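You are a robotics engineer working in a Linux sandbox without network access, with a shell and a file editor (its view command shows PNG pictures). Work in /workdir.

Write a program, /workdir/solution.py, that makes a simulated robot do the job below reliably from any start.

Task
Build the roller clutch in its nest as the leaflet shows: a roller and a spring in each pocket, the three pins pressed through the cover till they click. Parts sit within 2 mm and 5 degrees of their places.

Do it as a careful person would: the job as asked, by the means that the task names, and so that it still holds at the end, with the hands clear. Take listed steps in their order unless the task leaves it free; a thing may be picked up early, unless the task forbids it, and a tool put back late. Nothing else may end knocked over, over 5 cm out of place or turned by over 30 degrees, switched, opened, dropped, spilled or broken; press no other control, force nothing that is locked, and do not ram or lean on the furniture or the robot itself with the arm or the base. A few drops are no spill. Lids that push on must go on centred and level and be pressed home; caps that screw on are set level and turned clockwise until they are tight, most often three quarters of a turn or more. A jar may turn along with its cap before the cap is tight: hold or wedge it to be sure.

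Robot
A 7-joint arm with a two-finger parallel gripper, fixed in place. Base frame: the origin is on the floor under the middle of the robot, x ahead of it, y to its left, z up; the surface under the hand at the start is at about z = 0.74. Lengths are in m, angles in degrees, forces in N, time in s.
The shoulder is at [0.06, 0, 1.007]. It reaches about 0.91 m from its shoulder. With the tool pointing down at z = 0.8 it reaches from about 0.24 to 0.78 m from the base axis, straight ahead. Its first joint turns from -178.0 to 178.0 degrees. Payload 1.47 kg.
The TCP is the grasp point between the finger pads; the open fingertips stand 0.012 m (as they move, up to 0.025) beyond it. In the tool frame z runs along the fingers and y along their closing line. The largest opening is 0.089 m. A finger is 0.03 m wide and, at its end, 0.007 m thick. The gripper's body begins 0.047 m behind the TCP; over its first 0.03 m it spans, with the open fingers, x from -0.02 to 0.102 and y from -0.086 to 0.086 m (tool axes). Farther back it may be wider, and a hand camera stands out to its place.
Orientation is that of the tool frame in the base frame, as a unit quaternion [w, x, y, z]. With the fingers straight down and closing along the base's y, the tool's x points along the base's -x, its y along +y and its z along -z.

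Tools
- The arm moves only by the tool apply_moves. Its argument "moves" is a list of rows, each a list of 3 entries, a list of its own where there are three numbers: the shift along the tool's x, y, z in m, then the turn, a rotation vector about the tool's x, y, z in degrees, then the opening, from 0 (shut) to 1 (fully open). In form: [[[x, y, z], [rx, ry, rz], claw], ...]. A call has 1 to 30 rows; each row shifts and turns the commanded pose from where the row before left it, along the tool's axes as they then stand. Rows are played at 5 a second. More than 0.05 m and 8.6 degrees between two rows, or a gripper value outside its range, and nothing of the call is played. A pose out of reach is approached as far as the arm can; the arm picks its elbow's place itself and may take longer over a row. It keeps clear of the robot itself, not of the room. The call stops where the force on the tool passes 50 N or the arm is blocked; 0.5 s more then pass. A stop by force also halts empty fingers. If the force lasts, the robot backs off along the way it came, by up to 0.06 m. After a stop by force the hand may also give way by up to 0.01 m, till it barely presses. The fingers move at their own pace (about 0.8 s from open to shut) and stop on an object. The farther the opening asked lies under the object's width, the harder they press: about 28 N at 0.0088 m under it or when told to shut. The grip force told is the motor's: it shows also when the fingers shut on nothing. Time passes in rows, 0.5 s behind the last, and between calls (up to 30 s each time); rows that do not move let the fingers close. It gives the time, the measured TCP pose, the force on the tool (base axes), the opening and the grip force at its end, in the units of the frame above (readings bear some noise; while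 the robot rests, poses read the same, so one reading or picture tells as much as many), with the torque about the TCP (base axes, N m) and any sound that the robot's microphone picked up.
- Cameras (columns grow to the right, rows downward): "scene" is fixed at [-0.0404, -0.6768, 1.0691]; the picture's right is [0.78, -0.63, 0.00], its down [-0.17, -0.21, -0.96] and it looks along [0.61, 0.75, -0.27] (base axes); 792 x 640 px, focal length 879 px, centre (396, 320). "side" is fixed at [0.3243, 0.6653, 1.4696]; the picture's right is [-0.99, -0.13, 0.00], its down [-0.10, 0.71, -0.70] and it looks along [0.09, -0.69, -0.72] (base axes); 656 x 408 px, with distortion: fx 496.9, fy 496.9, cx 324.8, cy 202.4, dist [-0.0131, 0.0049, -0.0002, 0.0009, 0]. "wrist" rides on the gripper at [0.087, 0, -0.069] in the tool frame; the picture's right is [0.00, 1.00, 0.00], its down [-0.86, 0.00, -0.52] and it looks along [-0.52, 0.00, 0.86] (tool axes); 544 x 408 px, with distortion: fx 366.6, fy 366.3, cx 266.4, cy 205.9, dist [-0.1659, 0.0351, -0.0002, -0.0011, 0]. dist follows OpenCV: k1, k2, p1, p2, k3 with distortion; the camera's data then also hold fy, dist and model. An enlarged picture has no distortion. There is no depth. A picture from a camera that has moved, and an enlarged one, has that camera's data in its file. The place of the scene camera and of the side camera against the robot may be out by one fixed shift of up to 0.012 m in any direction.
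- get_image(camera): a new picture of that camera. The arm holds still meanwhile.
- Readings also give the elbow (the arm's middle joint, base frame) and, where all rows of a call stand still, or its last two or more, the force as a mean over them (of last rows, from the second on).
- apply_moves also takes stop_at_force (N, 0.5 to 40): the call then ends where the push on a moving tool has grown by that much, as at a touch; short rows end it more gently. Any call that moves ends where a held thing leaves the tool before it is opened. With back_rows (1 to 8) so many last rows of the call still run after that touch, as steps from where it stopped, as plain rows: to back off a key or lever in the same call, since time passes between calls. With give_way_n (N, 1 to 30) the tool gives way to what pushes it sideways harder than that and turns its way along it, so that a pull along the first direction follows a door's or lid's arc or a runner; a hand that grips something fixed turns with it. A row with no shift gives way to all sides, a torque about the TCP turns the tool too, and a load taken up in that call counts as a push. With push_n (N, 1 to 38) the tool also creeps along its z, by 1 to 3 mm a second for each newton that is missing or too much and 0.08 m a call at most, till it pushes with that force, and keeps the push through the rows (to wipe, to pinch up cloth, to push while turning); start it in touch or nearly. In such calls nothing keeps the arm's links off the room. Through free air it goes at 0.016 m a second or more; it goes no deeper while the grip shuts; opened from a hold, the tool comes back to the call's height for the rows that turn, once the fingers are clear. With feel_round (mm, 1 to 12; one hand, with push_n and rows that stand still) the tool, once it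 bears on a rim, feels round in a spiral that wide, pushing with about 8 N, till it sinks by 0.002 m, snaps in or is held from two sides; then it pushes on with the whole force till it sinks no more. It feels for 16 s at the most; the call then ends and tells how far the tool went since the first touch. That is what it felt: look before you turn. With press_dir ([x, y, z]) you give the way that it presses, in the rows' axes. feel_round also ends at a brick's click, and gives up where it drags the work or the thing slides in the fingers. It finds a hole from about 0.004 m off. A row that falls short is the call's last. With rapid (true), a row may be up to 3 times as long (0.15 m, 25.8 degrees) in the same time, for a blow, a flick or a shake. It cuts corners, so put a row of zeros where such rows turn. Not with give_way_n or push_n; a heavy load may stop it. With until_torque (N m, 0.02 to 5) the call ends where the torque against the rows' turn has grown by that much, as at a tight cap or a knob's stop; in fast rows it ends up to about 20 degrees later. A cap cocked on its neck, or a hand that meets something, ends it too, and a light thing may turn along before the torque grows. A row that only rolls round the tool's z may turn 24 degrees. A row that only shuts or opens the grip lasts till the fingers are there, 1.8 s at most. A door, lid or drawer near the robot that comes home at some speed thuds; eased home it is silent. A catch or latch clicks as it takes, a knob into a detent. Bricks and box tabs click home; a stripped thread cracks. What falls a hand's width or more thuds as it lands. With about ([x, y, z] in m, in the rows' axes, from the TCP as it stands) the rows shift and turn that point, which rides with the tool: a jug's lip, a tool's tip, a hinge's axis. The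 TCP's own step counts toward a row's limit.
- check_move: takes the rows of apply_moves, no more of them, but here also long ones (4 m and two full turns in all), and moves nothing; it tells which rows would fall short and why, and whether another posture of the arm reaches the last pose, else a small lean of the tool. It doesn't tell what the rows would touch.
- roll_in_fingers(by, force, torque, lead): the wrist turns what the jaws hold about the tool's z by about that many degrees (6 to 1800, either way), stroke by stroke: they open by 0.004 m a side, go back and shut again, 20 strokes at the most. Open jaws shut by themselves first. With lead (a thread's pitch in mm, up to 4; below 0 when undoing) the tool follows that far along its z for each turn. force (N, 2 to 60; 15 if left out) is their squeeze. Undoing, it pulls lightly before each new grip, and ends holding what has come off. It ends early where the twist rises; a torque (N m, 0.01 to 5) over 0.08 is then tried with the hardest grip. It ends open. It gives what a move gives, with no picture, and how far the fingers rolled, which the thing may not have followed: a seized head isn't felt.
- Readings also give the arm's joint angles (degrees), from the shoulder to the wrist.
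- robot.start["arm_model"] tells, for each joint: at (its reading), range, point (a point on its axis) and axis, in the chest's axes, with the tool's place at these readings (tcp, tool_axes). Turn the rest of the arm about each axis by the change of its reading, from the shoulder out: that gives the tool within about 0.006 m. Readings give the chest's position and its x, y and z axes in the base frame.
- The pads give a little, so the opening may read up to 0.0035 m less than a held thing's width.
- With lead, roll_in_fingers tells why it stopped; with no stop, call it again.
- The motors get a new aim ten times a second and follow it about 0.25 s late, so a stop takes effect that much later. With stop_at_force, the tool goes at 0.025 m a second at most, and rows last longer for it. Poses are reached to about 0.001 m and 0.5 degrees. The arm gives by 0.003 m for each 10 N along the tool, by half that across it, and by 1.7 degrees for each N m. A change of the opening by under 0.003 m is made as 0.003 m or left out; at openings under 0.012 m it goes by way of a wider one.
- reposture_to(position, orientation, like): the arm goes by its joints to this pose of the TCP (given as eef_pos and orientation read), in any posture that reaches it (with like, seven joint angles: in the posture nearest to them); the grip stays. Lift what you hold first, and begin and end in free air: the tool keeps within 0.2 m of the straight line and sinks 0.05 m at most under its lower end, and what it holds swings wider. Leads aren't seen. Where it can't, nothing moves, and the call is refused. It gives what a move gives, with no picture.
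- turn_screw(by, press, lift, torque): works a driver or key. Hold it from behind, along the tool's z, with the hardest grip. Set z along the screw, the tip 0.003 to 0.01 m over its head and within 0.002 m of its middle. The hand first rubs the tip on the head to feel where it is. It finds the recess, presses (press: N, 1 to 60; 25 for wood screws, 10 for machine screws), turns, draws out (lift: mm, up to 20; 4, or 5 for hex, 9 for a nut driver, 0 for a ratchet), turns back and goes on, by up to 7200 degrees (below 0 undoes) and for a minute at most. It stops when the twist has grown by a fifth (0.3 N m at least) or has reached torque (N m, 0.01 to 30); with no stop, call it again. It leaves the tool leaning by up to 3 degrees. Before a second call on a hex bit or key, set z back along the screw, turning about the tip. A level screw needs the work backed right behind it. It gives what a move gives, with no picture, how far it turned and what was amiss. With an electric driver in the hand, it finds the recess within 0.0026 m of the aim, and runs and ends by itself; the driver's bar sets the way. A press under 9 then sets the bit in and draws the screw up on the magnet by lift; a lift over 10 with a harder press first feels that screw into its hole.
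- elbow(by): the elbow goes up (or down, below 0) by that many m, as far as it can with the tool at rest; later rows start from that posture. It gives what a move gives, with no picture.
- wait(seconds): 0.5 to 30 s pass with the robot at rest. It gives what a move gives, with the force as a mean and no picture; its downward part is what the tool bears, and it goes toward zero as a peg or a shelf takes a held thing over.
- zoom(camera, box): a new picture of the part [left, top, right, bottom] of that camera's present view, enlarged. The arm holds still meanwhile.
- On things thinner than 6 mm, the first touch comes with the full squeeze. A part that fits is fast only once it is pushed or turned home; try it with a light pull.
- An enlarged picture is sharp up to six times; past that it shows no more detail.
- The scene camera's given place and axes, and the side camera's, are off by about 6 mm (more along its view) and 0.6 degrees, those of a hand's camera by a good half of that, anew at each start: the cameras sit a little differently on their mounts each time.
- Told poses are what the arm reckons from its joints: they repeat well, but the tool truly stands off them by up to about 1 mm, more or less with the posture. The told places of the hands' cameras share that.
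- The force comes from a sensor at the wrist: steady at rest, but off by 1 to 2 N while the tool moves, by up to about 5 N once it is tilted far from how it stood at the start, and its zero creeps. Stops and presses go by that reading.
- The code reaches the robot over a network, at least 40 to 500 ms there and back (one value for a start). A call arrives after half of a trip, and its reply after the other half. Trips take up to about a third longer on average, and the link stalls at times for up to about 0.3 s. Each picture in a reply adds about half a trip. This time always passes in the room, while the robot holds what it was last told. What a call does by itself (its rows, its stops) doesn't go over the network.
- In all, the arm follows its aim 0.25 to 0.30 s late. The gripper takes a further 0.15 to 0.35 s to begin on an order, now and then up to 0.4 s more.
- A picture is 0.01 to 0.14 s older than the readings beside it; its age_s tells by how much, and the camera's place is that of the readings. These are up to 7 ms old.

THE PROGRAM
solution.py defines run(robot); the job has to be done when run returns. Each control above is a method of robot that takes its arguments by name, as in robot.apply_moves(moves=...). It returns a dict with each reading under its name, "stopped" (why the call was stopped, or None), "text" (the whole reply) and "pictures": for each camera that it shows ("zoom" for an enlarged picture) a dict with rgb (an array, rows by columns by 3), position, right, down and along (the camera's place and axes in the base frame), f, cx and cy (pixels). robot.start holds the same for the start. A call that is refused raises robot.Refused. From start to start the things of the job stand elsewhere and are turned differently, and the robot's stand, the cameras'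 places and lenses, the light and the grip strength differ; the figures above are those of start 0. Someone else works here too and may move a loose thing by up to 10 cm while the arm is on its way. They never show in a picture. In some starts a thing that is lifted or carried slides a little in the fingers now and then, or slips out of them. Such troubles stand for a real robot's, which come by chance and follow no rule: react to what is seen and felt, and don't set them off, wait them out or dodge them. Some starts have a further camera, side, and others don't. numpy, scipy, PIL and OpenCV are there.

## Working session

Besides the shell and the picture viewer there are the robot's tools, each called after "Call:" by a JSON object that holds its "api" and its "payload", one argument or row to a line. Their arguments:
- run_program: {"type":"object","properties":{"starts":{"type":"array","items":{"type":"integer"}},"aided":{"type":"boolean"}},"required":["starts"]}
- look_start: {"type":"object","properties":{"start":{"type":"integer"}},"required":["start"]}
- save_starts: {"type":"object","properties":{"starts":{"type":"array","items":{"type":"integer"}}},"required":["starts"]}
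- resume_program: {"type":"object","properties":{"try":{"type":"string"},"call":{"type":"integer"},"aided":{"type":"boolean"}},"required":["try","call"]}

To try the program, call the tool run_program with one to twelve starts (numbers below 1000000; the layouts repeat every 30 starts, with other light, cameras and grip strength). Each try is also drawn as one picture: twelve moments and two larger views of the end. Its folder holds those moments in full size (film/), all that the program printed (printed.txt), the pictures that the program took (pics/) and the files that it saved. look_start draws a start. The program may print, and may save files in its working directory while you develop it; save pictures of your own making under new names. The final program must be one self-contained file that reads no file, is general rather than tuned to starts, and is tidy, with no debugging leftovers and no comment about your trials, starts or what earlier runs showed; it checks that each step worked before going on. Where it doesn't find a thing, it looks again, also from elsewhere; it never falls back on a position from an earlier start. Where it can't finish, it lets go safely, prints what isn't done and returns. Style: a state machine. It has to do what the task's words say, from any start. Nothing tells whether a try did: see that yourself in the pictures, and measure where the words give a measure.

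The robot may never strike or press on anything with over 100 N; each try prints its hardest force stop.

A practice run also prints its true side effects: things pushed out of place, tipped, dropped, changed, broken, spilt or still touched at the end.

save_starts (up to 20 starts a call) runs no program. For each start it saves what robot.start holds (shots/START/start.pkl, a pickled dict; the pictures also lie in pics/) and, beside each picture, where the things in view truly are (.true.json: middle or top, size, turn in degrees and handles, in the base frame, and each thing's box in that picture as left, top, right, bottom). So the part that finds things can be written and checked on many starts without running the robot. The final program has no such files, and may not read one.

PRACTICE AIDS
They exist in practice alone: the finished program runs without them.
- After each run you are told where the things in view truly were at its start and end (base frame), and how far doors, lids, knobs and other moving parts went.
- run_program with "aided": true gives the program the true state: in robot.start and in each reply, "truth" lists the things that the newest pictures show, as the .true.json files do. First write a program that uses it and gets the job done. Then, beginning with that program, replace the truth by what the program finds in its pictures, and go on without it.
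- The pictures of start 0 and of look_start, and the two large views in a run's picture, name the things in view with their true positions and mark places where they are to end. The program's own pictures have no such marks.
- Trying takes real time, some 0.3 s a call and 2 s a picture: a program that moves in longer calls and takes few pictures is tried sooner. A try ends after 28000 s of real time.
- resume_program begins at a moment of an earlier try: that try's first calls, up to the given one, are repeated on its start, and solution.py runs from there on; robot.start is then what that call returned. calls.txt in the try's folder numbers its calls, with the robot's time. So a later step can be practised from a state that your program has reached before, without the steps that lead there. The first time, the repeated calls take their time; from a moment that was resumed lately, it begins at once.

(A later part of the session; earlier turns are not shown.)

```bash
cd /workdir; wc -l src/*.py dev/*.py; cat build.sh; ls runs | tail -30
```

```text
    94 src/a_head.py
   108 src/b_shapes.py
   152 src/c_vision.py
   166 src/d_arm.py
   143 src/e_find.py
   132 src/f_map.py
   178 src/g_plan.py
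   453 src/h_job.py
    48 dev/base.py
  1426 dev/core.py
    66 dev/dbg.py
    30 dev/e1.py
    43 dev/e2.py
    44 dev/e3.py
    34 dev/e4.py
    33 dev/e5.py
     4 dev/ed.py
    38 dev/fit0.py
    15 dev/lib.py
    14 dev/m1.py
    15 dev/mont.py
     9 dev/s1.py
    26 dev/sum.py
    19 dev/t1.py
    25 dev/t10.py
    38 dev/t11.py
    53 dev/t2.py
    42 dev/t3.py
    19 dev/t4.py
    34 dev/t5.py
    16 dev/t6.py
    18 dev/t7.py
    42 dev/t8.py
    27 dev/t9.py
     9 dev/view.py
  3613 total
#!/bin/sh
cd /workdir; cat src/[a-h]_*.py > dev/core.py
if [ "$1" = final ]; then cp dev/core.py solution.py; else cat dev/core.py dev/dbg.py > solution.py; fi
python3 -m py_compile solution.py
003_start0
004_start0
005_start0
006_start0
007_start0
008_start1
008_start10
008_start11
008_start13
008_start28
008_start7
009_start0
009_start1
009_start11
009_start13
009_start2
009_start21
009_start4
009_start7
010_start0
011_start0
011_start30
012_start0
012_start3
013_start1
013_start11
013_start2
013_start3
```

```bash
cd /workdir; cat src/a_head.py src/b_shapes.py
```

```text
"""Builds the roller clutch in its nest: ring, race, six rollers, six springs, cover, three pins.

Everything is found with the wrist camera, by laying edge models of the parts over its pictures.
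Lengths are in mm and angles in degrees; z is counted from the bench top.
"""
from dataclasses import dataclass
from functools import lru_cache
from itertools import product

import cv2
import numpy as np
from scipy import ndimage
from scipy.optimize import least_squares
from scipy.spatial.transform import Rotation

ROUGH_BENCH = np.array([0.0, 0.0, 740.0])
SHOULDER = np.array([60.0, 0.0, 267.0])
UP = np.array([0.0, 0.0, 1.0])


# ---------------------------------------------------------------- geometry

def vec(*values):
    return np.array(values, float)


def turn(x=0.0, y=0.0, z=0.0):
    """Rotation matrix of a rotation vector."""
    return cv2.Rodrigues(np.radians(vec(x, y, z)))[0]


def wrap(angle, period=360.0):
    return (angle + period / 2) % period - period / 2


def heading(v):
    return np.degrees(np.arctan2(v[1], v[0]))


def toward(angle):
    return vec(np.cos(np.radians(angle)), np.sin(np.radians(angle)), 0)


def apart(a, b):
    """Distance in the plane of the bench."""
    return np.hypot(a[0] - b[0], a[1] - b[1])


class Pose:
    """A rigid placement; `a @ b` chains two of them and `a(points)` maps points."""

    def __init__(self, p=(0, 0, 0), axes=np.eye(3)):
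        self.p, self.axes = np.array(p, float), axes

    def __call__(self, points):
        return np.asarray(points, float) @ self.axes.T + self.p

    def __matmul__(self, other):
        return Pose(self(other.p), self.axes @ other.axes)

    def inverse(self):
        return Pose(-self.p @ self.axes, self.axes.T)

    def shifted(self, by):
        return Pose(self.p + by, self.axes)

    @property
    def yaw(self):
        return heading(self.axes[:, 0])

    @property
    def tilt(self):
        return np.degrees(np.arccos(np.clip(self.axes[2, 2], -1, 1)))


def tool_pose(p, yaw, pitch=0.0, roll=0.0):
    """Fingers down, camera side toward `yaw`; a positive pitch swings the fingertips that way."""
    return Pose(p, turn(z=yaw) @ turn(y=-pitch) @ turn(x=180 + roll))


def tool_angles(pose):
    """Yaw, pitch and roll as `tool_pose` takes them."""
    axes = pose.axes
    return pose.yaw, np.degrees(np.arcsin(axes[2, 0])), np.degrees(np.arctan2(-axes[2, 1], -axes[2, 2]))


def bearing(p):
    return heading(p - SHOULDER)


def around_shoulder(radius, angle, z):
    return vec(SHOULDER[0], SHOULDER[1], z) + radius * toward(angle)


# ---------------------------------------------------------------- models of the parts

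def circle(radius, z, centre=(0, 0), count=None):
    """Points on a level circle, each followed by its tangent."""
    a = np.linspace(0, 2 * np.pi, count or int(16 + 2 * radius), endpoint=False)
    return np.c_[centre[0] + radius * np.cos(a), centre[1] + radius * np.sin(a), z + 0 * a, -np.sin(a), np.cos(a), 0 * a]


def line(a, b):
    """Points on a straight edge, each followed by its tangent."""
    a, b = vec(*a), vec(*b)
    length = np.linalg.norm(b - a)
    t = np.linspace(0, 1, int(length / 1.5) + 3)[1:-1, None]
    return np.c_[a + t * (b - a), np.tile((b - a) / length, (len(t), 1))]


class Shape:
    """A solid swept round its z axis, with the edges that it shows in a picture."""
    RAY = vec(0.5, 1, 2, 3.5, 5.5, 8, 11, 15, 20, 26, 33, 42)

    def __init__(self, profile, edges, walls=()):
        self.edges, self.walls = np.vstack(edges), walls
        self.radius, self.height = np.max(profile, axis=0)
        self.middle = vec(0, 0, self.height / 2)
        self.hull = np.vstack([circle(r, z, count=24)[:, :3] for r, z in profile])
        solid = np.zeros((int(self.height * 10) + 5, int(self.radius * 10) + 5), np.uint8)
        cv2.fillPoly(solid, [np.int32(np.array(profile) * 10)], 1)
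        solid[0] = 0
        self.solid = cv2.erode(solid, np.ones((5, 5), np.uint8)) > 0

    def radial(self, points):
        return np.hypot(points[..., 0], points[..., 1])

    def outline(self, eye):
        """The edges seen from `eye` (in the part's frame), flanks of round walls included."""
        edges = [self.edges]
        for radius, low, high in self.walls:
            if np.hypot(*eye[:2]) > 2 * radius:
                spread = np.degrees(np.arccos(radius / np.hypot(*eye[:2])))
                for side in (-spread, spread):
                    foot = radius * toward(heading(eye) + side)
                    edges.append(line(foot + low * UP, foot + high * UP))
        edges = np.vstack(edges)
        sight = eye - edges[:, :3]
        sight /= np.linalg.norm(sight, axis=1, keepdims=True)
        probes = edges[:, None, :3] + sight[:, None] * self.RAY[:, None]
        rows = np.clip(probes[..., 2] * 10, 0, self.solid.shape[0] - 1).astype(int)
        columns = np.clip(self.radial(probes) * 10, 0, self.solid.shape[1] - 1).astype(int)
        end_on = np.abs((sight * edges[:, 3:]).sum(1)) > 0.97
        return edges[~self.solid[rows, columns].any(1) & ~end_on]


class SpringShape(Shape):
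    """The folded strip fills a prism whose long faces are slightly slanted."""
    HALF_LENGTH, HALF_WIDTH, SLANT, HEIGHT = 5.2, 3.7, -0.117, 19.0

    def __init__(self, end_only=False):
        a, b, h = self.HALF_LENGTH, self.HALF_WIDTH, self.HEIGHT
        corners = [(x, y + self.SLANT * x) for x, y in ((a, b), (-a, b), (-a, -b), (a, -b))]
        edges = []
        for first, second in zip(corners, corners[1:] + corners[:1]):
            edges.append(line((*first, h), (*second, h)))
            if not end_only:
                edges += [line((*first, 0), (*second, 0)), line((*first, 0), (*first, h))]
        super().__init__([(0, 0), (a, 0), (a, h), (0, h)], edges)
        self.hull = np.array(list(product((-5.25, 5.25), (-4.35, 4.35), (0, h))))

    def radial(self, points):
        across = np.abs(points[..., 1] - self.SLANT * points[..., 0]) * self.HALF_LENGTH / self.HALF_WIDTH
        return np.maximum(np.abs(points[..., 0]), across)


def turned(profile, rims, walls, more=()):
    return Shape(profile, [circle(*rim) for rim in rims] + list(more), walls)


HOUSING_TOP, POCKET_FLOOR, RING_SEAT, PLATE_TOP, COVER_PLATE = 44.0, 24.0, 16.0, 12.0, 6.0
PIN_CIRCLE, FIRST_HOLE, POCKET_END = 42.17, -22.05, 15.85


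def housing_shape():
    pocket = [(25, -7.29), (37.4, -7.29), (38.03, 6.55), (36.97, 16.65), (24.21, 16.65), (24.21, 9)]
    rim = np.vstack([line((*a, HOUSING_TOP), (*b, HOUSING_TOP)) for a, b in zip(pocket, pocket[1:])])
    pockets = [(rim.reshape(-1, 3) @ turn(z=60 * k).T).reshape(-1, 6) for k in range(6)]
    holes = [circle(3.9, HOUSING_TOP, PIN_CIRCLE * toward(FIRST_HOLE + 120 * k)) for k in range(3)]
    profile = [(25, PLATE_TOP), (50, PLATE_TOP), (50, HOUSING_TOP), (25, HOUSING_TOP)]
    return turned(profile, [(49.75, HOUSING_TOP)], [], pockets + holes)


SHAPES = {
    "housing": housing_shape(),
    "ring": turned([(17, 0), (24, 0), (24, 7.4), (23.4, 8), (17.6, 8), (17, 7.4)],
                   [(23.4, 8), (17.6, 8), (24, 7.4), (17, 7.4), (24, 0.5)], []),
    "race": turned([(17, 0), (24, 0), (24, 19.4), (23.4, 20), (21, 20), (21, 32.5), (19.5, 34), (17.8, 34), (17, 33.2)],
                   [(19.5, 34), (17.8, 34), (21, 32.5), (17, 33.2), (23.4, 20), (24, 0.5)], [(24, 1, 19), (21, 21, 32)]),
    "cover": turned([(21.3, 0), (50.5, 0), (50.5, 5.4), (50, 6), (28.3, 6), (28.3, 16.3), (27.6, 17), (22, 17), (21.3, 16.3)],
                    [(50, 6), (27.6, 17), (22, 17)], [],
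                    [circle(3.9, 6, PIN_CIRCLE * toward(120 * k)) for k in range(3)]),
    "roller": turned([(0, 0), (5.2, 0), (6, 0.8), (6, 18.2), (5.2, 19), (0, 19)],
                     [(5.2, 19), (6, 18.2), (6, 0.8), (5.2, 0)], [(6, 1, 18)]),
    "spring": SpringShape(),
    "spring end": SpringShape(end_only=True),
    "roller end": turned([(0, 18), (6, 18), (5.2, 19), (0, 19)], [], [], [circle(5.2, 19, count=60)]),
    "pin": turned([(0, 0), (2.4, 0), (3, 0.6), (3, 16), (6, 16), (6, 24), (5, 25), (0, 25)],
                  [(5, 25), (6, 24), (6, 16), (3, 0.6)], [(6, 16, 24), (3, 1, 16)]),
}
```

```bash
cd /workdir; cat src/d_arm.py src/g_plan.py
```

```text
# ---------------------------------------------------------------- the arm and the hand

FULL_OPENING = 89.0
STIFFNESS = 3.0     # N for each mm that the tool is held back from its aim
STILL = [[0, 0, 0], [0, 0, 0]]


class Mishap(Exception):
    """A step did not go as meant; the job looks again and retries."""


def fingertip(width):
    """How far the fingertips stand beyond the TCP at this opening."""
    return np.sqrt(55 ** 2 - (width / 2 - 9) ** 2) - 29.4


def hand_boxes(width):
    """The hand as boxes (low corner, high corner) in the tool frame, the fingers first."""
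    half, tip = width / 2, fingertip(width)
    side = [((-15.5, half, tip - 55), (15.5, half + 7, tip)), ((-8.5, half, tip - 55), (8.5, half + 14, tip - 8)),
            ((-18, 0, -77), (18, half + 42, tip - 55))]
    mirrored = [((a[0], -b[1], a[2]), (b[0], -a[1], b[2])) for a, b in side]
    body = [((-20, -45, -77), (102, 45, -47)), ((-42, -52, -150), (105, 52, -77)), ((-55, -55, -290), (55, 55, -150))]
    return [box for pair in zip(side, mirrored) for box in pair] + body


def within_reach(pose):
    """Whether the arm gets there with its elbow bent and its last joint clear of its stops."""
    yaw, pitch, _ = tool_angles(pose)
    along = pose.axes[:, 2]
    wrist = pose.p - 247 * along - SHOULDER
    outward = wrist - (wrist @ along) * along
    wrist = wrist - 76 * outward / np.linalg.norm(outward)
    return 170 < np.linalg.norm(wrist) < 632 and abs(wrap(yaw - bearing(pose.p))) < 130 - abs(pitch)


class Arm:
    """Moves the tool to poses in the bench's frame and keeps track of what was commanded."""

    def __init__(self, robot):
        self.robot, self.reply = robot, robot.start
        self.origin = ROUGH_BENCH
        self.clicks = 0
        self.aim = self.pose
        self.twist = -robot.start["joint angles"][6]
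        self.opening = FULL_OPENING
        self.mount_error = Pose()

    @property
    def pose(self):
        w, x, y, z = self.reply["orientation"]
        return Pose(1000 * vec(*self.reply["eef_pos"]) - self.origin, Rotation.from_quat([x, y, z, w]).as_matrix())

    @property
    def width(self):
        return 1000 * self.reply["grip_width"]

    @property
    def force(self):
        return vec(*self.reply.get("mean force", self.reply["ft_force"]))

    def play(self, steps, **options):
        """Plays rows; tells whether all of them ran."""
        claw = float(np.clip(self.opening / FULL_OPENING, 0, 1))
        for first in range(0, len(steps), 30):
            self.reply = self.robot.apply_moves(moves=[[*step, claw] for step in steps[first:first + 30]], **options)
            self.clicks += any(sound in str(self.reply.get("heard")) for sound in ("snap", "click"))
            if self.reply["stopped"] or "out of reach" in self.reply["text"]:
                self.aim, self.twist = self.pose, -self.reply["joint angles"][6]
                return False
        return True

    def way_to(self, goal, stride, swing):
        """Poses along an arc round the shoulder that never take the last joint through its stops."""
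        def coordinates(pose):
            yaw, pitch, roll = tool_angles(pose)
            return vec(apart(pose.p, SHOULDER), bearing(pose.p), pose.p[2], wrap(yaw - bearing(pose.p)), pitch, roll)

        first, last = coordinates(self.aim), coordinates(goal)
        first[3] = self.twist + wrap(first[3] - self.twist)
        way = last - first
        length = np.linalg.norm([way[0], np.radians(way[1]) * max(first[0], last[0]), way[2]])
        count = int(max(length / stride, (np.hypot(way[1] + way[3], way[4]) + abs(way[5])) / swing)) + 1
        return [tool_pose(around_shoulder(radius, angle, z), angle + twist, pitch, roll)
                for radius, angle, z, twist, pitch, roll in np.linspace(first, last, count + 1)[1:]]

    def steps_to(self, goal, stride, swing):
        """The rows to a pose, rounded as the robot rounds them."""
        steps = []
        for pose in self.way_to(goal, stride, swing):
            change = self.aim.inverse() @ pose
            shift = np.round(change.p, 1)
            spin = np.round(Rotation.from_matrix(change.axes).as_rotvec(degrees=True), 1)
            self.aim = self.aim @ Pose(shift, turn(*spin))
            steps.append([(shift / 1000).tolist(), spin.tolist()])
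        self.twist = wrap(goal.yaw - bearing(goal.p))
        return steps

    def move(self, *goals, brisk=False, settle=2):
        """Goes through free air by way of these poses."""
        steps = []
        for goal in goals:
            if np.linalg.norm(goal.p - self.aim.p) > 0.2 or np.abs(goal.axes - self.aim.axes).max() > 0.003:
                steps += self.steps_to(goal, *((80, 20) if brisk else (40, 8))) + [STILL]
        if self.play(steps + [STILL] * (settle - 1), rapid=brisk):
            drift = self.pose.p - self.aim.p
            self.aim = self.aim.shifted(drift - 0.6 * np.clip(drift, -0.8, 0.8))
            return
        if self.reply["stopped"]:
            raise Mishap(f"the move ended early ({self.reply['stopped']})")
        if np.linalg.norm(goals[-1].p - self.aim.p) > 4 or np.abs(goals[-1].axes - self.aim.axes).max() > 0.05:
            raise Mishap("the arm fell short")

    def feel(self, *goals, force, stride=2.0):
        """Goes gently by way of these poses; tells whether it got there without meeting that force."""
        arrived = self.play([step for goal in goals for step in self.steps_to(goal, stride, 2)] + [STILL], stop_at_force=force)
        if "left the tool" in (self.reply["stopped"] or ""):
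            raise Mishap("the part slipped out of the fingers")
        return arrived

    def relax(self, unloaded):
        """Gives way to a sideways load, which would fling the held part as the fingers open."""
        for _ in range(4):
            push = (self.force - unloaded) * (1, 1, 0)
            if np.linalg.norm(push) < 1.1:
                break
            self.play(self.steps_to(self.aim.shifted(0.5 * push / np.linalg.norm(push)), 5, 5) + [STILL] * 2)

    def touch(self, pose, force):
        """Presses the fingertips down from where they are to `pose`; gives the height at which they bear."""
        self.feel(pose.shifted(-(1.5 + force / STIFFNESS) * UP), force=force, stride=1.0)
        return self.pose.p[2] - fingertip(self.width)

    def grip(self, opening):
        self.opening = opening
        self.play([STILL] * 3)

    def raise_elbow(self):
        """Brings the elbow back up where it has drifted sideways, which uses up the last joint's range."""
        elbow = 1000 * vec(*self.reply["elbow"]) - self.origin - SHOULDER
        if abs(elbow @ toward(bearing(self.aim.p) + 90)) > 110:
            self.reply = self.robot.elbow(by=0.3)
            self.aim = self.pose

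    def zoom(self, box):
        reply = self.robot.zoom(camera="wrist", box=[int(round(edge)) for edge in box])
        view = View(reply["pictures"]["zoom"], self.mount_error, self.origin)
        for box in hand_boxes(self.width)[:6]:
            view.hide(view.tool(list(product(*zip(*box)))))
        return view

    def look_at(self, point, span):
        """A picture that shows `span` mm to each side of a point."""
        q = (self.pose @ MOUNT @ self.mount_error).inverse()(point)
        slant = q[:2] / q[2]
        pixel = vec(266.4, 205.9) + 366.6 * slant * (1 - 0.166 * slant @ slant)
        half = np.clip(366.6 * span / q[2], 34, 204) * vec(4 / 3, 1)
        centre = np.clip(pixel, half, vec(544, 408) - half)
        return self.zoom([*(centre - half), *(centre + half)])


def camera_over(point, yaw, pitch):
    """The tool pose that puts the camera at that point."""
    return tool_pose(point, yaw, pitch) @ Pose(-MOUNT.p)


# ---------------------------------------------------------------- choosing grasps

@dataclass
class Hold:
    """How a kind of part is held for fitting it."""
    width: float      # between the pads
    band: tuple       # the heights on the part that the pads can bear on
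    tips: tuple       # heights of the fingertips above the part's foot, the best first
    offset: float     # of the part from the middle of the pads, to keep them off the race or the hub
    pressing: tuple   # opening of the fingers and their force for pressing it home


HOLDS = {
    "ring": Hold(48.0, (0, 8), (2.5,), 0, (14, 4)),
    "race": Hold(42.0, (20, 33), (22.5,), 0, (30, 4)),
    "cover": Hold(56.6, (6, 17), (8.0,), 0, (42, 6)),
    "roller": Hold(12.0, (0, 19), (13.2, 14.7), 7.5, (0, 4)),
    "spring": Hold(8.7, (0, 19), (13.2, 14.7), 7.5, (0, 4)),
    "pin": Hold(12.0, (16, 25), (18.0,), 5, (0, 30)),
}
STEEPEST, SHALLOWEST = 63.0, -27.0


@dataclass
class Grasp:
    """`purpose` is "fit" (into the clutch), "shift" (to a free spot) or "erect" (stand it up on one)."""
    purpose: str
    p: np.ndarray
    yaw: float
    pitch: float
    width: float
    cost: float
    opening: float = 0.0

    @property
    def tool(self):
        return tool_pose(self.p, self.yaw, self.pitch)


@lru_cache(maxsize=64)
def hand_points(width):
    """Points all over the hand, close together at the fingertips."""
    clouds = []
    for index, (low, high) in enumerate(hand_boxes(width)):
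        spacing = (3, 3.5, 8) if index < 4 else (9, 12, 30)
        ticks = [np.linspace(a, b, int((b - a) / step) + 2) for a, b, step in zip(low, high, spacing)]
        clouds.append(np.array(list(product(*ticks))))
    return np.vstack(clouds)


class Obstacles:
    """The map's heights with the loose parts on it, for telling how much room a pose leaves."""
    MARGINS = ((8, 0.0), (4, 0.4), (2, 1.0), (0, 2.5))

    def __init__(self, bench, parts):
        heights = bench.with_parts(parts)
        self.heights = {margin: cv2.dilate(heights, disc(margin)) for margin in (0, 2, 4, 8, 20)}

    def depth(self, points, margin):
        """How deep each point is in the obstacles once they are widened by a margin."""
        return self.heights[margin][cell_of(points)] - points[..., 2]

    def crowding(self, points):
        """0 with room all round, up to 2.5 for a near miss, and 6 or more for an overlap."""
        for margin, cost in self.MARGINS:
            depth = self.depth(points, margin)
            if depth.max() < -0.7:
                return cost
        return 6 + np.minimum(depth[depth > -0.7] + 1, 10).sum() / 20


def fitting_grasps(part, side):
    """Upright grasps; `side` tells whether the part is to sit on the camera's side of the pads' middle."""
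    hold = HOLDS[part.kind]
    yaws = part.pose.yaw + vec(0, 180) if part.kind == "spring" else np.arange(0, 360, 10.0)
    for yaw, (rank, tips) in product(yaws, enumerate(hold.tips)):
        p = part.pose.p - side * hold.offset * toward(yaw)
        p[2] = part.level + tips + fingertip(hold.width)
        yield Grasp("fit", p, yaw, 0.0, hold.width, 0.5 * rank)


def pad_grasps(purpose, point, yaw, pitch, width, cost, floor):
    """Grasps with `point` at various places on the pads that keep the fingertips above `floor`."""
    axes, slope = tool_pose(point, yaw, pitch).axes, np.radians(pitch)
    for across, back in product((0, -4, -7, -10, -11.5, -13, 4, 7, 10, 11.5, 13), (2, 3.5, 5, 7)):
        if point[2] - back * np.cos(slope) - 15 * abs(np.sin(slope)) - across * np.sin(slope) > floor:
            bite = min(back, 15 - abs(across), 5)
            p = point - axes @ (across, 0, fingertip(width) - back)
            yield Grasp(purpose, p, yaw, pitch, width, cost + 0.25 * (5 - bite) + 0.01 * abs(across))


def width_along(part, yaw):
    if part.kind == "spring" or abs(part.pose.axes[:, 2] @ toward(yaw + 90)) > 0.7:
        return float(np.ptp(part.corners @ toward(yaw + 90)))
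    return HOLDS[part.kind].width


def shifting_grasps(part):
    """Grasps, leaning outward if need be, for taking a part elsewhere just as it stands or lies."""
    hold, level = HOLDS[part.kind], part.level
    if part.upright:
        point, floor = part.middle + (part.shape.height / 2 - 3.5) * UP, level + (hold.band[0] if part.kind != "pin" else 0) + 1.2
        yaws = part.pose.yaw + np.arange(0, 360, 90.0) if part.kind == "spring" else np.arange(0, 360, 15.0)
    else:
        point, floor = part.pose((0, 0, np.mean(hold.band))), level + 1.2
        yaws = heading(part.pose.axes[:, 2]) + np.arange(0, 360, 90.0 if part.pose.tilt > 75 else 180.0)
    for yaw, pitch in product(yaws, (0, 10, 20, 30, 40, 50)):
        if pitch == 0 or abs(wrap(yaw - bearing(point))) < 60:
            backward = part.kind != "roller" and toward(yaw) @ part.pose.axes[:, 2] > 0.5
            yield from pad_grasps("shift", point, yaw, pitch, width_along(part, yaw), 3.2 + 0.02 * pitch + backward, floor)


def erecting_grasps(part):
    """Grasps at the upper end of a part that lies or leans, from which a swing of the wrist stands it up."""
    poses = [part.pose]
    if part.kind == "roller":
        poses.append(part.pose @ Pose((0, 0, part.shape.height), turn(y=180)))
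    for pose in poses:
        point = pose((0, 0, part.shape.height - (4.5 if part.kind == "pin" else 3.0)))
        for yaw, swing in ((heading(pose.axes[:, 2]) + 180, -pose.tilt), (heading(pose.axes[:, 2]), pose.tilt)):
            width = width_along(part, yaw)
            for pitch in np.arange(SHALLOWEST, STEEPEST + 1, 9.0):
                if not SHALLOWEST - 4 <= pitch + swing <= STEEPEST:
                    continue
                cost = 0.5 + 0.01 * max(abs(pitch), abs(pitch + swing))
                for grasp in pad_grasps("erect", point, yaw, pitch, width, cost, part.level + 0.9):
                    tips = grasp.tool([(x, 0, fingertip(width)) for x in (-15, 15)])
                    if pose.inverse()(tips)[:, 2].min() > 0:
                        yield grasp


def best_grasp(part, side, obstacles, shunned, liked_yaw):
    """The cheapest grasp within reach; ones like those in `shunned` have failed before."""
    grasps = list(shifting_grasps(part))
    grasps += fitting_grasps(part, side) if part.upright else erecting_grasps(part)
    for grasp in grasps:
        grasp.cost += abs(wrap(grasp.yaw - bearing(grasp.p))) / 300 + min(abs(wrap(grasp.yaw - liked_yaw)), 40) / 200
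        grasp.cost += 4 * sum(apart(grasp.p, old.p) < 40 and abs(wrap(grasp.yaw - old.yaw)) < 25
                              and grasp.purpose == old.purpose for old in shunned)
    best, least = None, 16.0
    for grasp in sorted(grasps, key=lambda grasp: grasp.cost):
        if grasp.cost >= least:
            break
        if not within_reach(grasp.tool) or not within_reach(grasp.tool.shifted(60 * UP)):
            continue
        for spare, extra in ((10, 0), (5, 0.5)):
            opening = max(round(grasp.width) + spare, 14)
            lift = grasp.tool.axes[:, 2] * (fingertip(grasp.width) - fingertip(opening))
            cost = grasp.cost + extra + obstacles.crowding(grasp.tool(hand_points(opening)) + lift)
            if cost < least:
                best, least, grasp.opening = grasp, cost, opening
    return best


def free_spot(part, held, pitch, bench, obstacles):
    """The tool pose, at that pitch, for setting a held part down where the next grasp has room."""
    room = ndimage.distance_transform_edt(obstacles.heights[0] == 0) * CELL - part.shape.radius
    radius = from_point(SHOULDER)
    usable = (room > 30) & (radius > 340) & (radius < 620) & (np.abs(GRID[..., 1] - bench.housing.p[1]) < 400)
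    cost = np.where(usable & (GRID[..., 0] > 300), from_point(part.middle) - 4 * np.minimum(room, 60), np.inf)[::8, ::8]
    spots = GRID[::8, ::8].reshape(-1, 3)[np.argsort(cost, axis=None)[:np.isfinite(cost).sum()]]
    second_best = None
    for spot, twist in product(spots, (0, -30, 30, -60, 60, -90, 90, -120, 120)):
        axes = tool_pose(spot, bearing(spot) + twist, pitch).axes @ held.axes
        placed = Part(part.kind, resting(part.kind, axes, spot, 0))
        tool = placed.pose @ held.inverse()
        if not (within_reach(tool) and within_reach(tool.shifted(90 * UP))):
            continue
        if obstacles.crowding(tool(hand_points(round(HOLDS[part.kind].width) + 16)) + 3 * UP) > 0:
            continue
        second_best = second_best or tool
        if placed.upright or any(abs(wrap(grasp.yaw - bearing(spot))) < 35 and within_reach(grasp.tool)
                                 and obstacles.crowding(grasp.tool(hand_points(22)) + UP) == 0
                                 for grasp in erecting_grasps(placed)):
            return tool
    if second_best is None:
        raise Mishap("there is no free spot on the bench")
    return second_best
```

```bash
cd /workdir; cat src/h_job.py
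```

```text
# ---------------------------------------------------------------- the job

@dataclass(eq=False)
class Seat:
    """A place in the clutch, in the housing's frame; `outward` is the heading away from its axis."""
    kind: str
    pose: Pose
    rim: float
    outward: float = 0.0
    filled: bool = False
    along: float = 0.0


def leaflet_seats():
    """The seats in the order of the leaflet's steps."""
    seats = [Seat("ring", Pose((0, 0, RING_SEAT)), HOUSING_TOP), Seat("race", Pose((0, 0, POCKET_FLOOR)), HOUSING_TOP)]
    for kind, place in (("roller", (30.4, 0.0, POCKET_FLOOR)), ("spring", (30.7, 11.0, POCKET_FLOOR))):
        seats += [Seat(kind, Pose(axes=turn(z=angle)) @ Pose(place), HOUSING_TOP, angle) for angle in range(0, 360, 60)]
    seats.append(Seat("cover", Pose((0, 0, HOUSING_TOP), turn(z=FIRST_HOLE)), POCKET_FLOOR + SHAPES["race"].height))
    for angle in FIRST_HOLE + vec(0, 120, 240):
        foot = PIN_CIRCLE * toward(angle) + (HOUSING_TOP + COVER_PLATE - 16) * UP
        seats.append(Seat("pin", Pose(foot), HOUSING_TOP + COVER_PLATE, angle))
    return seats


class Job:
    """A state machine: each state is a method that returns the next one, or None at the end."""
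    MOST_MISHAPS, MOST_SEARCHES, LOOKING_OPENING = 30, 4, 26

    def __init__(self, robot):
        self.arm = Arm(robot)
        self.seats = leaflet_seats()
        self.housing = self.bench = None
        self.parts, self.shunned = [], []
        self.seat = self.part = self.grasp = self.held = None
        self.mishaps = self.searches = self.surveys = self.seen_high = 0

    def run(self):
        state = self.find_housing
        while state:
            try:
                state = state()
            except (Mishap, self.arm.robot.Refused) as trouble:
                self.mishaps += 1
                print(f"{state.__name__}: {trouble}")
                if self.mishaps > self.MOST_MISHAPS + 2:
                    break
                state = self.recover
        missing = [seat.kind for seat in self.seats if not seat.filled]
        print("Not done: " + ", ".join(missing) if missing else "The clutch is built.")

    # -- helpers

    def built(self):
        return [Part(seat.kind, self.housing @ seat.pose) for seat in self.seats if seat.filled]

    def obstacles(self):
        return Obstacles(self.bench, [part for part in self.parts if part is not self.part and part.score > 0.28] + self.built())

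    def hand_cloud(self):
        """Points on the hand and on what it holds, in the tool frame."""
        points = hand_points(round(self.arm.width))
        return np.vstack([points, self.held(self.part.shape.hull)]) if self.held else points

    def above(self, pose, gap, obstacles):
        """That pose, raised as far as needed to keep the hand and its load `gap` above everything."""
        return pose.shifted(max(obstacles.depth(pose(self.hand_cloud()), 8).max() + gap, 0) * UP)

    def travel(self, goal, settle=2):
        """Goes up, across and down to a pose, clear of everything on the map."""
        arm, obstacles, cloud = self.arm, self.obstacles(), self.hand_cloud()
        way = arm.way_to(goal, 25, 10)
        needs = [pose.p[2] + max(obstacles.depth(pose(cloud), 20).max() + 14, 50 - pose(cloud)[:, 2].min())
                 for pose in [arm.aim] + way]
        ends = [pose.shifted(max(max(needs) - pose.p[2], 0) * UP) for pose in (arm.aim, goal)]
        arm.move(*ends, goal, brisk=not self.held, settle=settle)

    def sight_housing(self, view, play):
        """The housing's pose in one picture, and how well it matches."""
        for part in self.built():
            if part.kind in ("race", "pin"):
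                view.hide(part.corners[part.corners[:, 2] > self.housing.p[2] + HOUSING_TOP])
        if self.held:
            view.hide((view.tool @ self.held)(self.part.shape.hull * (1.05, 1.05, 1.05)))
        if any(part.kind == "cover" for part in self.built()):
            shape, within = SHAPES["cover"], self.seats[-4].pose
        else:
            shape, within = SHAPES["housing"], Pose()
        pose, score = fit([view], shape, slide([view], shape, self.housing @ within, 3, 0.6)[0], play, 1.0)
        return pose @ within.inverse(), score

    def look_down(self, yaw, pitch=0.0, height=135.0):
        """A picture of the whole housing from above, with the tool so turned."""
        top = self.housing((0, 0, HOUSING_TOP))
        pose = camera_over(top + height * (UP + np.tan(np.radians(19 - pitch)) * toward(yaw)), yaw, pitch)
        if self.bench:
            self.travel(self.above(pose, 10, self.obstacles()))
        else:
            self.arm.raise_elbow()
            self.arm.move(pose, brisk=True)
        return self.arm.look_at(top, 58)

    def sweep(self, radius, pitch, angles):
        """Pictures of strips of the bench from high up."""
        views = []
        for angle in angles:
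            self.arm.move(camera_over(around_shoulder(radius, angle, 340), angle, pitch), brisk=True)
            views += [self.arm.zoom([left, 0, left + 290, 218]) for left in (0, 254)]
        return views

    def rise(self, height):
        if self.arm.aim.p[2] < height:
            self.arm.play(self.arm.steps_to(self.arm.aim.shifted((height - self.arm.aim.p[2]) * UP), 30, 8))

    def fitting_turn(self, seat, held=None):
        """The tool's yaw at a seat that twists the wrist least, and the side of the pads for the part."""
        straight = bearing(self.housing.p)
        if seat.kind in SMALL:
            outward = self.housing.yaw + seat.outward
            return (outward, -1) if abs(wrap(outward - straight)) < 80 else (outward + 180, 1)
        if seat.kind == "cover" and held:
            error = (self.housing @ seat.pose).yaw - (tool_pose(UP, straight) @ held).yaw
            return straight + wrap(error, 120), 0
        return straight, 0

    # -- states

    def find_housing(self):
        self.arm.opening = self.LOOKING_OPENING
        for radius, angle in product((545, 470, 620), (0, 20, -20)):
            views = self.sweep(radius, 16, [angle]) + [self.arm.zoom([127, 0, 417, 218])]
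            found = find_large(views, "housing", GRID[..., 0] < 690)
            if found and found.score > 0.3 and seeing(views, found.pose((0, 0, HOUSING_TOP)), margin=35):
                self.housing = found.pose
                return self.calibrate
        print("The housing is nowhere to be seen.")
        return None

    def calibrate(self):
        """Finds how the camera sits on the hand by looking at the housing from all sides."""
        views, poses, shape = [], [], SHAPES["housing"]
        for twist, pitch, height in ((0, 0, 170), (-110, 0, 170), (-70, 30, 150), (0, 30, 150), (70, 30, 150),
                                     (110, 0, 170), (45, 0, 135), (-45, 0, 135)):
            view = self.look_down(bearing(self.housing.p) + twist, pitch, height)
            slid = [slide([view], shape, self.housing @ Pose(axes=turn(z=angle)).shifted(z * UP), 9)
                    for angle, z in product((-2, 0, 2), (-4, 0, 4))]
            pose = max(slid, key=lambda trial: trial[1])[0]
            pose, score = fit([view], shape, fit([view], shape, pose, STANDING, 2.5)[0], STANDING, 1.0)
            if score > 0.3:
                views.append(view)
                poses.append(pose)
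                self.housing = pose
        if len(views) < 5:
            raise Mishap("the housing is not clearly seen")
        self.arm.mount_error, self.housing, _ = calibrate(views, poses)
        return self.gauge

    def gauge(self):
        """Touches the top of the housing, and from then on counts heights from the bench under it."""
        arm, top = self.arm, self.housing((0, 0, HOUSING_TOP))
        arm.opening = 66
        goal = tool_pose(top + fingertip(arm.opening) * UP, bearing(top))
        arm.move(goal.shifted(40 * UP), goal.shifted(5 * UP))
        level = arm.touch(goal.shifted(-2 * UP), 3) - HOUSING_TOP
        arm.move(goal.shifted(60 * UP), settle=1)
        arm.opening = self.LOOKING_OPENING
        arm.origin = arm.origin + level * UP
        arm.aim, self.housing.p[2] = arm.aim.shifted(-level * UP), 0
        return self.survey

    def survey(self):
        """Maps the bench and all loose parts; each survey looks from other places than the last."""
        self.rise(240)
        self.surveys += 1
        stagger, views = (0, 35, -30)[self.surveys % 3 - 1], []
        for (radius, pitch), way in zip(((385, 8), (545, 16), (690, 24)), (1, -1, 1)):
            radius += stagger
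            ends = np.degrees(np.arcsin(np.clip((self.housing.p[1] + vec(-310, 310) + stagger) / radius, -0.8, 0.8)))
            count = int(np.radians(ends[1] - ends[0]) * radius / 240) + 2
            views += self.sweep(radius, pitch, np.linspace(*ends, count)[::way])
            self.arm.raise_elbow()
        self.bench = self.bench or Bench(self.housing, views)
        self.bench.learn(views)
        larger = []
        for kind in (seat.kind for seat in self.seats if seat.kind not in SMALL and not seat.filled):
            where = grown(shrunk(self.bench.bare, 8), SHAPES[kind].radius + 22) & (from_point(self.housing.p) > 70)
            found = find_large(views, kind, where & self.bench.zone)
            if found and found.score > 0.33:
                larger.append(found)
        self.bench.settle(larger)
        self.parts = larger + find_small(views, self.bench, larger)
        return self.choose

    def choose(self):
        """Picks the next seat in the leaflet's order and the likeliest part for it."""
        self.seat = next((seat for seat in self.seats if not seat.filled), None)
        if self.seat is None:
            return self.finish
        self.part = max((part for part in self.parts if part.kind == self.seat.kind), key=lambda part: part.score, default=None)
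        if self.part:
            return self.approach
        self.searches += 1
        if self.searches > self.MOST_SEARCHES:
            print(f"No {self.seat.kind} can be found.")
            return self.finish
        return self.survey

    def inspect(self, yaw, pitch):
        """Measures the chosen part in two close pictures, the tool turned as it will be for the grasp."""
        part, views = self.part, []
        small = part.kind in SMALL
        height = 135 if small else 165
        for slant in (8, 28) if small else (16, 24):
            eye = part.middle + height * (np.cos(np.radians(slant - pitch)) * UP + np.sin(np.radians(slant - pitch)) * toward(yaw))
            pose = self.above(camera_over(eye, yaw, pitch), 10, Obstacles(self.bench, self.parts + self.built()))
            while not within_reach(pose) and apart(pose.p, SHOULDER) > 500:
                pose = pose.shifted(-5 * toward(bearing(pose.p)))
            self.travel(pose)
            views.append(self.arm.look_at(part.middle, part.shape.radius + 14))
        found = identify(views, [part.kind], part.middle, part.level if part.level > 6 else 0, 6, self.bench.hue)
        if not found or found.score < 0.33 or fit(views[1:], part.shape, found.pose, LEVEL, 0.6)[1] < 0.3:
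            return None
        self.seen_high = next((found.level - level for level in (0, PLATE_TOP) if abs(found.level - level) < 3.5), 0)
        return found.pose.shifted(-self.seen_high * UP)

    def approach(self):
        """Looks closely at the part and settles on a grasp."""
        arm, side = self.arm, self.fitting_turn(self.seat)[1]
        arm.opening = self.LOOKING_OPENING
        arm.raise_elbow()
        grasp = best_grasp(self.part, side, self.obstacles(), self.shunned, bearing(self.part.middle))
        for _ in range(3):
            yaw, pitch = (grasp.yaw, np.clip(grasp.pitch, 0, 35)) if grasp else (bearing(self.part.middle), 30)
            pose = self.inspect(yaw, pitch)
            if pose is None:
                print(f"The {self.part.kind} is not where it was seen.")
                self.parts.remove(self.part)
                return self.survey if self.part.score > 0.4 else self.choose
            self.part.pose, self.part.score = pose, 1.0
            grasp = best_grasp(self.part, side, self.obstacles(), self.shunned, yaw)
            if grasp is None:
                raise Mishap(f"the {self.part.kind} cannot be grasped where it is")
            if abs(wrap(grasp.yaw - yaw)) < 12:
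                break
        self.grasp = grasp
        return self.pick

    def pick(self):
        arm, grasp, part = self.arm, self.grasp, self.part
        arm.opening = grasp.opening
        over = grasp.tool.shifted((part.corners[:, 2].max() + 4 - grasp.tool(hand_points(grasp.opening))[:, 2].min()) * UP)
        self.travel(over)
        if not arm.feel(grasp.tool, force=4) and arm.pose.p[2] > grasp.p[2] + 1.5:
            self.shunned.append(grasp)
            raise Mishap(f"the fingers met something on their way down to the {part.kind}")
        arm.grip(0)
        if not grasp.width - 3.5 < arm.width < grasp.width + 2:
            raise Mishap(f"the fingers closed to {arm.width:.1f} mm, not on the {part.kind}")
        self.held = arm.pose.inverse() @ part.pose
        self.held.p[1] -= self.held(part.shape.middle)[1]
        return self.carry if grasp.purpose == "fit" else self.set_down

    def sight_held(self):
        """Measures the part in the fingers and takes note where it has slid or swung."""
        shape = self.part.shape
        view = self.arm.look_at((self.arm.pose @ self.held)(shape.middle), shape.radius + 12)
        tool = view.tool.shifted(self.seen_high * (self.grasp.tool.axes[2] @ view.tool.axes.T))
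        middle = self.held(shape.middle)
        swung = [Pose(middle, turn(y=angle)) @ self.held.shifted(-middle) for angle in (0, -8, 8, -16, 16, -28, 28)]
        slid = [slide([view], shape, tool @ held, 8, 0.8) for held in swung]
        pose = max(slid, key=lambda trial: trial[1] + 0.03 * (trial is slid[0]))[0]
        pose, score = fit([view], shape, pose, vec(4, 1, 4, 2, 15, 10), 1.2, tool.axes)
        return tool.inverse() @ pose, score, view, pose

    def note_held(self):
        seen, score = self.sight_held()[:2]
        if score < 0.3:
            return False
        change = seen @ self.held.inverse()
        sight = self.held.p - MOUNT.p
        across = np.linalg.norm(np.cross(seen.p - self.held.p, sight)) / np.linalg.norm(sight)
        if across > 1.2 or np.linalg.norm(seen.p - self.held.p) > 3 or change.tilt > 3:
            self.held = seen
        elif self.part.kind == "cover":
            self.held = Pose(self.held.p, turn(z=change.yaw) @ self.held.axes)
        return True

    def righting_pitch(self):
        """The tool's pitch at which the held part stands upright."""
        axis = self.held.axes[:, 2]
        return wrap(np.degrees(np.arctan2(axis[0], -axis[2])), 180 if self.part.kind in ("roller", "ring") else 360)

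    def set_down(self):
        """Takes the held part to a free spot, and stands it up there if the grasp allows that."""
        arm, part = self.arm, self.part
        stays_lying = self.grasp.purpose == "shift" and not part.upright
        for looked in (False, True):
            pitch = self.grasp.pitch if stays_lying else np.clip(self.righting_pitch(), SHALLOWEST - 8, STEEPEST + 4)
            goal = free_spot(part, self.held, pitch, self.bench, self.obstacles())
            if not looked:
                self.travel(goal.shifted(12 * UP))
                self.note_held()
        arm.move(goal.shifted(5 * UP))
        arm.feel(goal.shifted(-2 * UP), force=2, stride=1.0)
        part.pose = arm.pose @ self.held
        self.let_go(25)
        return self.approach

    def let_go(self, lift):
        self.arm.grip(max(self.arm.width + 7, 16))
        self.held = None
        self.arm.move(self.arm.aim.shifted(lift * UP), settle=1)

    def tool_at(self, foot):
        """The tool pose that has the held part upright over its seat with its foot at that height."""
        tool = tool_pose((0, 0, 0), self.fitting_turn(self.seat, self.held)[0], self.righting_pitch())
        return tool.shifted((*self.housing(self.seat.pose.p)[:2], foot) - (tool @ self.held).p)

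    def locate_housing(self, view):
        pose, score = self.sight_housing(view, STANDING)
        if score < 0.3:
            raise Mishap("the housing is not clearly seen")
        self.housing = Pose(pose.p * (1, 1, 0), turn(z=pose.yaw))

    def carry(self):
        """Brings the part over its seat, and measures the housing and the part in the fingers there."""
        arm, seat = self.arm, self.seat
        if seat.kind not in SMALL:
            self.locate_housing(self.look_down(self.fitting_turn(seat, self.held)[0], 0, 190))
        self.travel(self.tool_at(seat.rim + 12))
        if seat.kind in SMALL:
            self.locate_housing(arm.look_at(self.housing((0, 0, HOUSING_TOP)), 52))
        before = self.held
        if not self.note_held() or abs(self.righting_pitch()) > 8 or abs(self.held.p[0] - before.p[0]) > 4:
            print(f"The {seat.kind} sits badly in the fingers.")
            return self.set_down
        return self.insert

    def wedge_in(self, offset):
        """Slips the spring in at a slant between the pocket's end and a roller that is in its way."""
        frame, edge = self.housing @ self.seat.pose, vec(0, -4.35, 0)
        upright = frame.inverse() @ self.tool_at(POCKET_FLOOR).shifted(offset)
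        slant = 20 if self.crowding < 5 else 30

        def leaning(angle, along, depth):
            """The spring's low edge that far from the pocket's end and that deep in it."""
            place = (0, POCKET_END - self.seat_along - along, HOUSING_TOP - POCKET_FLOOR - depth)
            return frame @ Pose(place, turn(x=angle)) @ Pose(-edge) @ upright

        width, slope = 8.7 * np.cos(np.radians(slant)), np.tan(np.radians(slant))
        self.arm.move(self.tool_at(self.seat.rim + 6), leaning(slant, 0.5, -3))
        way = [leaning(slant, 0.5, 0.5 * slope - 0.3), leaning(slant, width + 0.5, (width + 0.5) * slope - 0.5)]
        way += [leaning(angle, 8.7 * np.cos(np.radians(angle)) + 0.5, width * slope) for angle in np.linspace(slant, 0, 5)[1:]]
        return self.arm.feel(*way, force=12, stride=1.0)

    def insert(self):
        """Lowers the part into its seat as far as the fingers can follow, trying round about where it catches."""
        arm, seat = self.arm, self.seat
        floor = HOUSING_TOP + COVER_PLATE * (seat.kind in ("pin", "cover"))
        tips = self.tool_at(0)(hand_points(round(arm.width)))[:, 2].min()
        foot = max(seat.pose.p[2] - 1.0, floor + 0.6 - tips)
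        enough = {"ring": foot + 1, "race": 27, "cover": 46, "pin": 42}.get(seat.kind, 39.5)
        self.seat_along, self.crowding = 11.0, self.seats[self.seats.index(seat) - 6].along if seat.kind == "spring" else 0
        offsets = [(0, 0), (0.7, 0), (-0.7, 0), (0, 0.7), (0, -0.7), (0.8, 0.7), (-0.8, 0.7), (0.8, -0.7), (-0.8, -0.7), (1.5, 0), (-1.5, 0)]
        tries = [(offset, False) for offset in offsets] if self.crowding < 1.2 else []
        if seat.kind == "spring":
            tries = tries[:7] + [((out, 0), True) for out in (0, 0.7, -0.7, 0, 1.3, -1.3)] + tries[7:]
        for self.tried, (offset, slanted) in enumerate(tries):
            offset = turn(z=self.housing.yaw + seat.outward) @ (*offset, 0)
            arm.move(self.tool_at(seat.rim + 2.5).shifted(offset))
            unloaded = arm.force
            if slanted and not self.wedge_in(offset):
                arm.move(arm.aim.shifted(6 * UP), settle=1)
                continue
            arm.feel(self.tool_at(foot).shifted(offset), force=10 if slanted else 5, stride=1.2)
            self.reached = (arm.pose @ self.held).p[2]
            if self.reached < enough:
                arm.relax(unloaded)
                self.let_go(seat.rim + self.part.shape.height + 3 - self.reached - tips)
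                self.parts.remove(self.part)
                return self.press
            arm.move(arm.aim.shifted((seat.rim + 2.5 - self.reached) * UP), settle=1)
        raise Mishap(f"the {seat.kind} does not go into its place")

    def press(self):
        """Presses the part home with the fingertips, and feels whether its top is where it should be."""
        arm, seat, hold = self.arm, self.seat, HOLDS[self.seat.kind]
        arm.grip(hold.pressing[0])
        top = seat.pose.p[2] + SHAPES[seat.kind].height
        top = max(top, HOUSING_TOP) if seat.kind in SMALL else top
        spot = self.housing(seat.pose.p + hold.offset * toward(seat.outward))
        goal = tool_pose((*spot[:2], top + fingertip(arm.width)), self.fitting_turn(seat)[0])
        arm.move(Pose((*spot[:2], arm.aim.p[2]), goal.axes), settle=1)
        arm.feel(goal.shifted(4 * UP), force=4, stride=3.0)
        clicks = arm.clicks
        if seat.kind == "pin":
            while arm.clicks == clicks and arm.force[2] < 32 and arm.aim.p[2] > goal.p[2] - 20:
                arm.play(arm.steps_to(arm.aim.shifted(-1.5 * UP), 5, 5) + [STILL] * 2)
            self.proud = arm.pose.p[2] - goal.p[2]
        else:
            self.proud = arm.touch(goal, hold.pressing[1]) - top
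        arm.move(goal.shifted(30 * UP), settle=1)
        return self.check

    def find_in_pocket(self, seat):
        """The pose, in the pocket's frame, of the roller or spring in it; the camera is over the housing."""
        pocket = self.housing @ Pose(axes=turn(z=seat.outward))
        view = self.arm.look_at(pocket((30.5, 5, HOUSING_TOP)), 16)
        if seat.kind == "roller":
            shape, starts = SHAPES["roller end"], (0, 2.5, 5, 7.5, 10)
        else:
            shape, starts = SHAPES["spring end"], (11,)
        trials = [fit([view], shape, slide([view], shape, pocket @ Pose((30.5, along, POCKET_FLOOR)), 1.5, 0.5)[0], LEVEL, 0.6)
                  for along in starts]
        pose, score = max(trials, key=lambda trial: trial[1])
        return pocket.inverse() @ pose, score, colour_at([view], pose((0, 0, 19)), self.bench.hue)

    def check(self):
        seat = self.seat
        seat.filled = True
        self.arm.opening = self.LOOKING_OPENING
        straight = bearing(self.housing.p)
        self.locate_housing(self.look_down(straight + np.clip(wrap(self.arm.aim.yaw - straight), -70, 70), 19))
        if seat.kind in ("roller", "spring"):
            seat.along = self.find_in_pocket(seat)[0].p[1]
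        if seat is self.seats[7] or seat is self.seats[13] or seat is self.seats[1]:
            for other in self.seats[2:14]:
                self.find_in_pocket(other)
        self.searches = 0
        return self.choose

    def recover(self):
        """Sets down what is still held, gets clear and looks at everything afresh."""
        arm = self.arm
        if self.held and arm.width > self.grasp.width - 4 and self.mishaps <= self.MOST_MISHAPS:
            arm.move(arm.aim.shifted(30 * UP))
            return self.set_down
        self.held = None
        arm.grip(arm.width + 8)
        self.rise(240)
        arm.opening = self.LOOKING_OPENING
        arm.raise_elbow()
        if self.mishaps > self.MOST_MISHAPS:
            return None
        return self.survey if self.bench else self.find_housing

    def finish(self):
        self.rise(220)
        return None


def run(robot):
    Job(robot).run()
```

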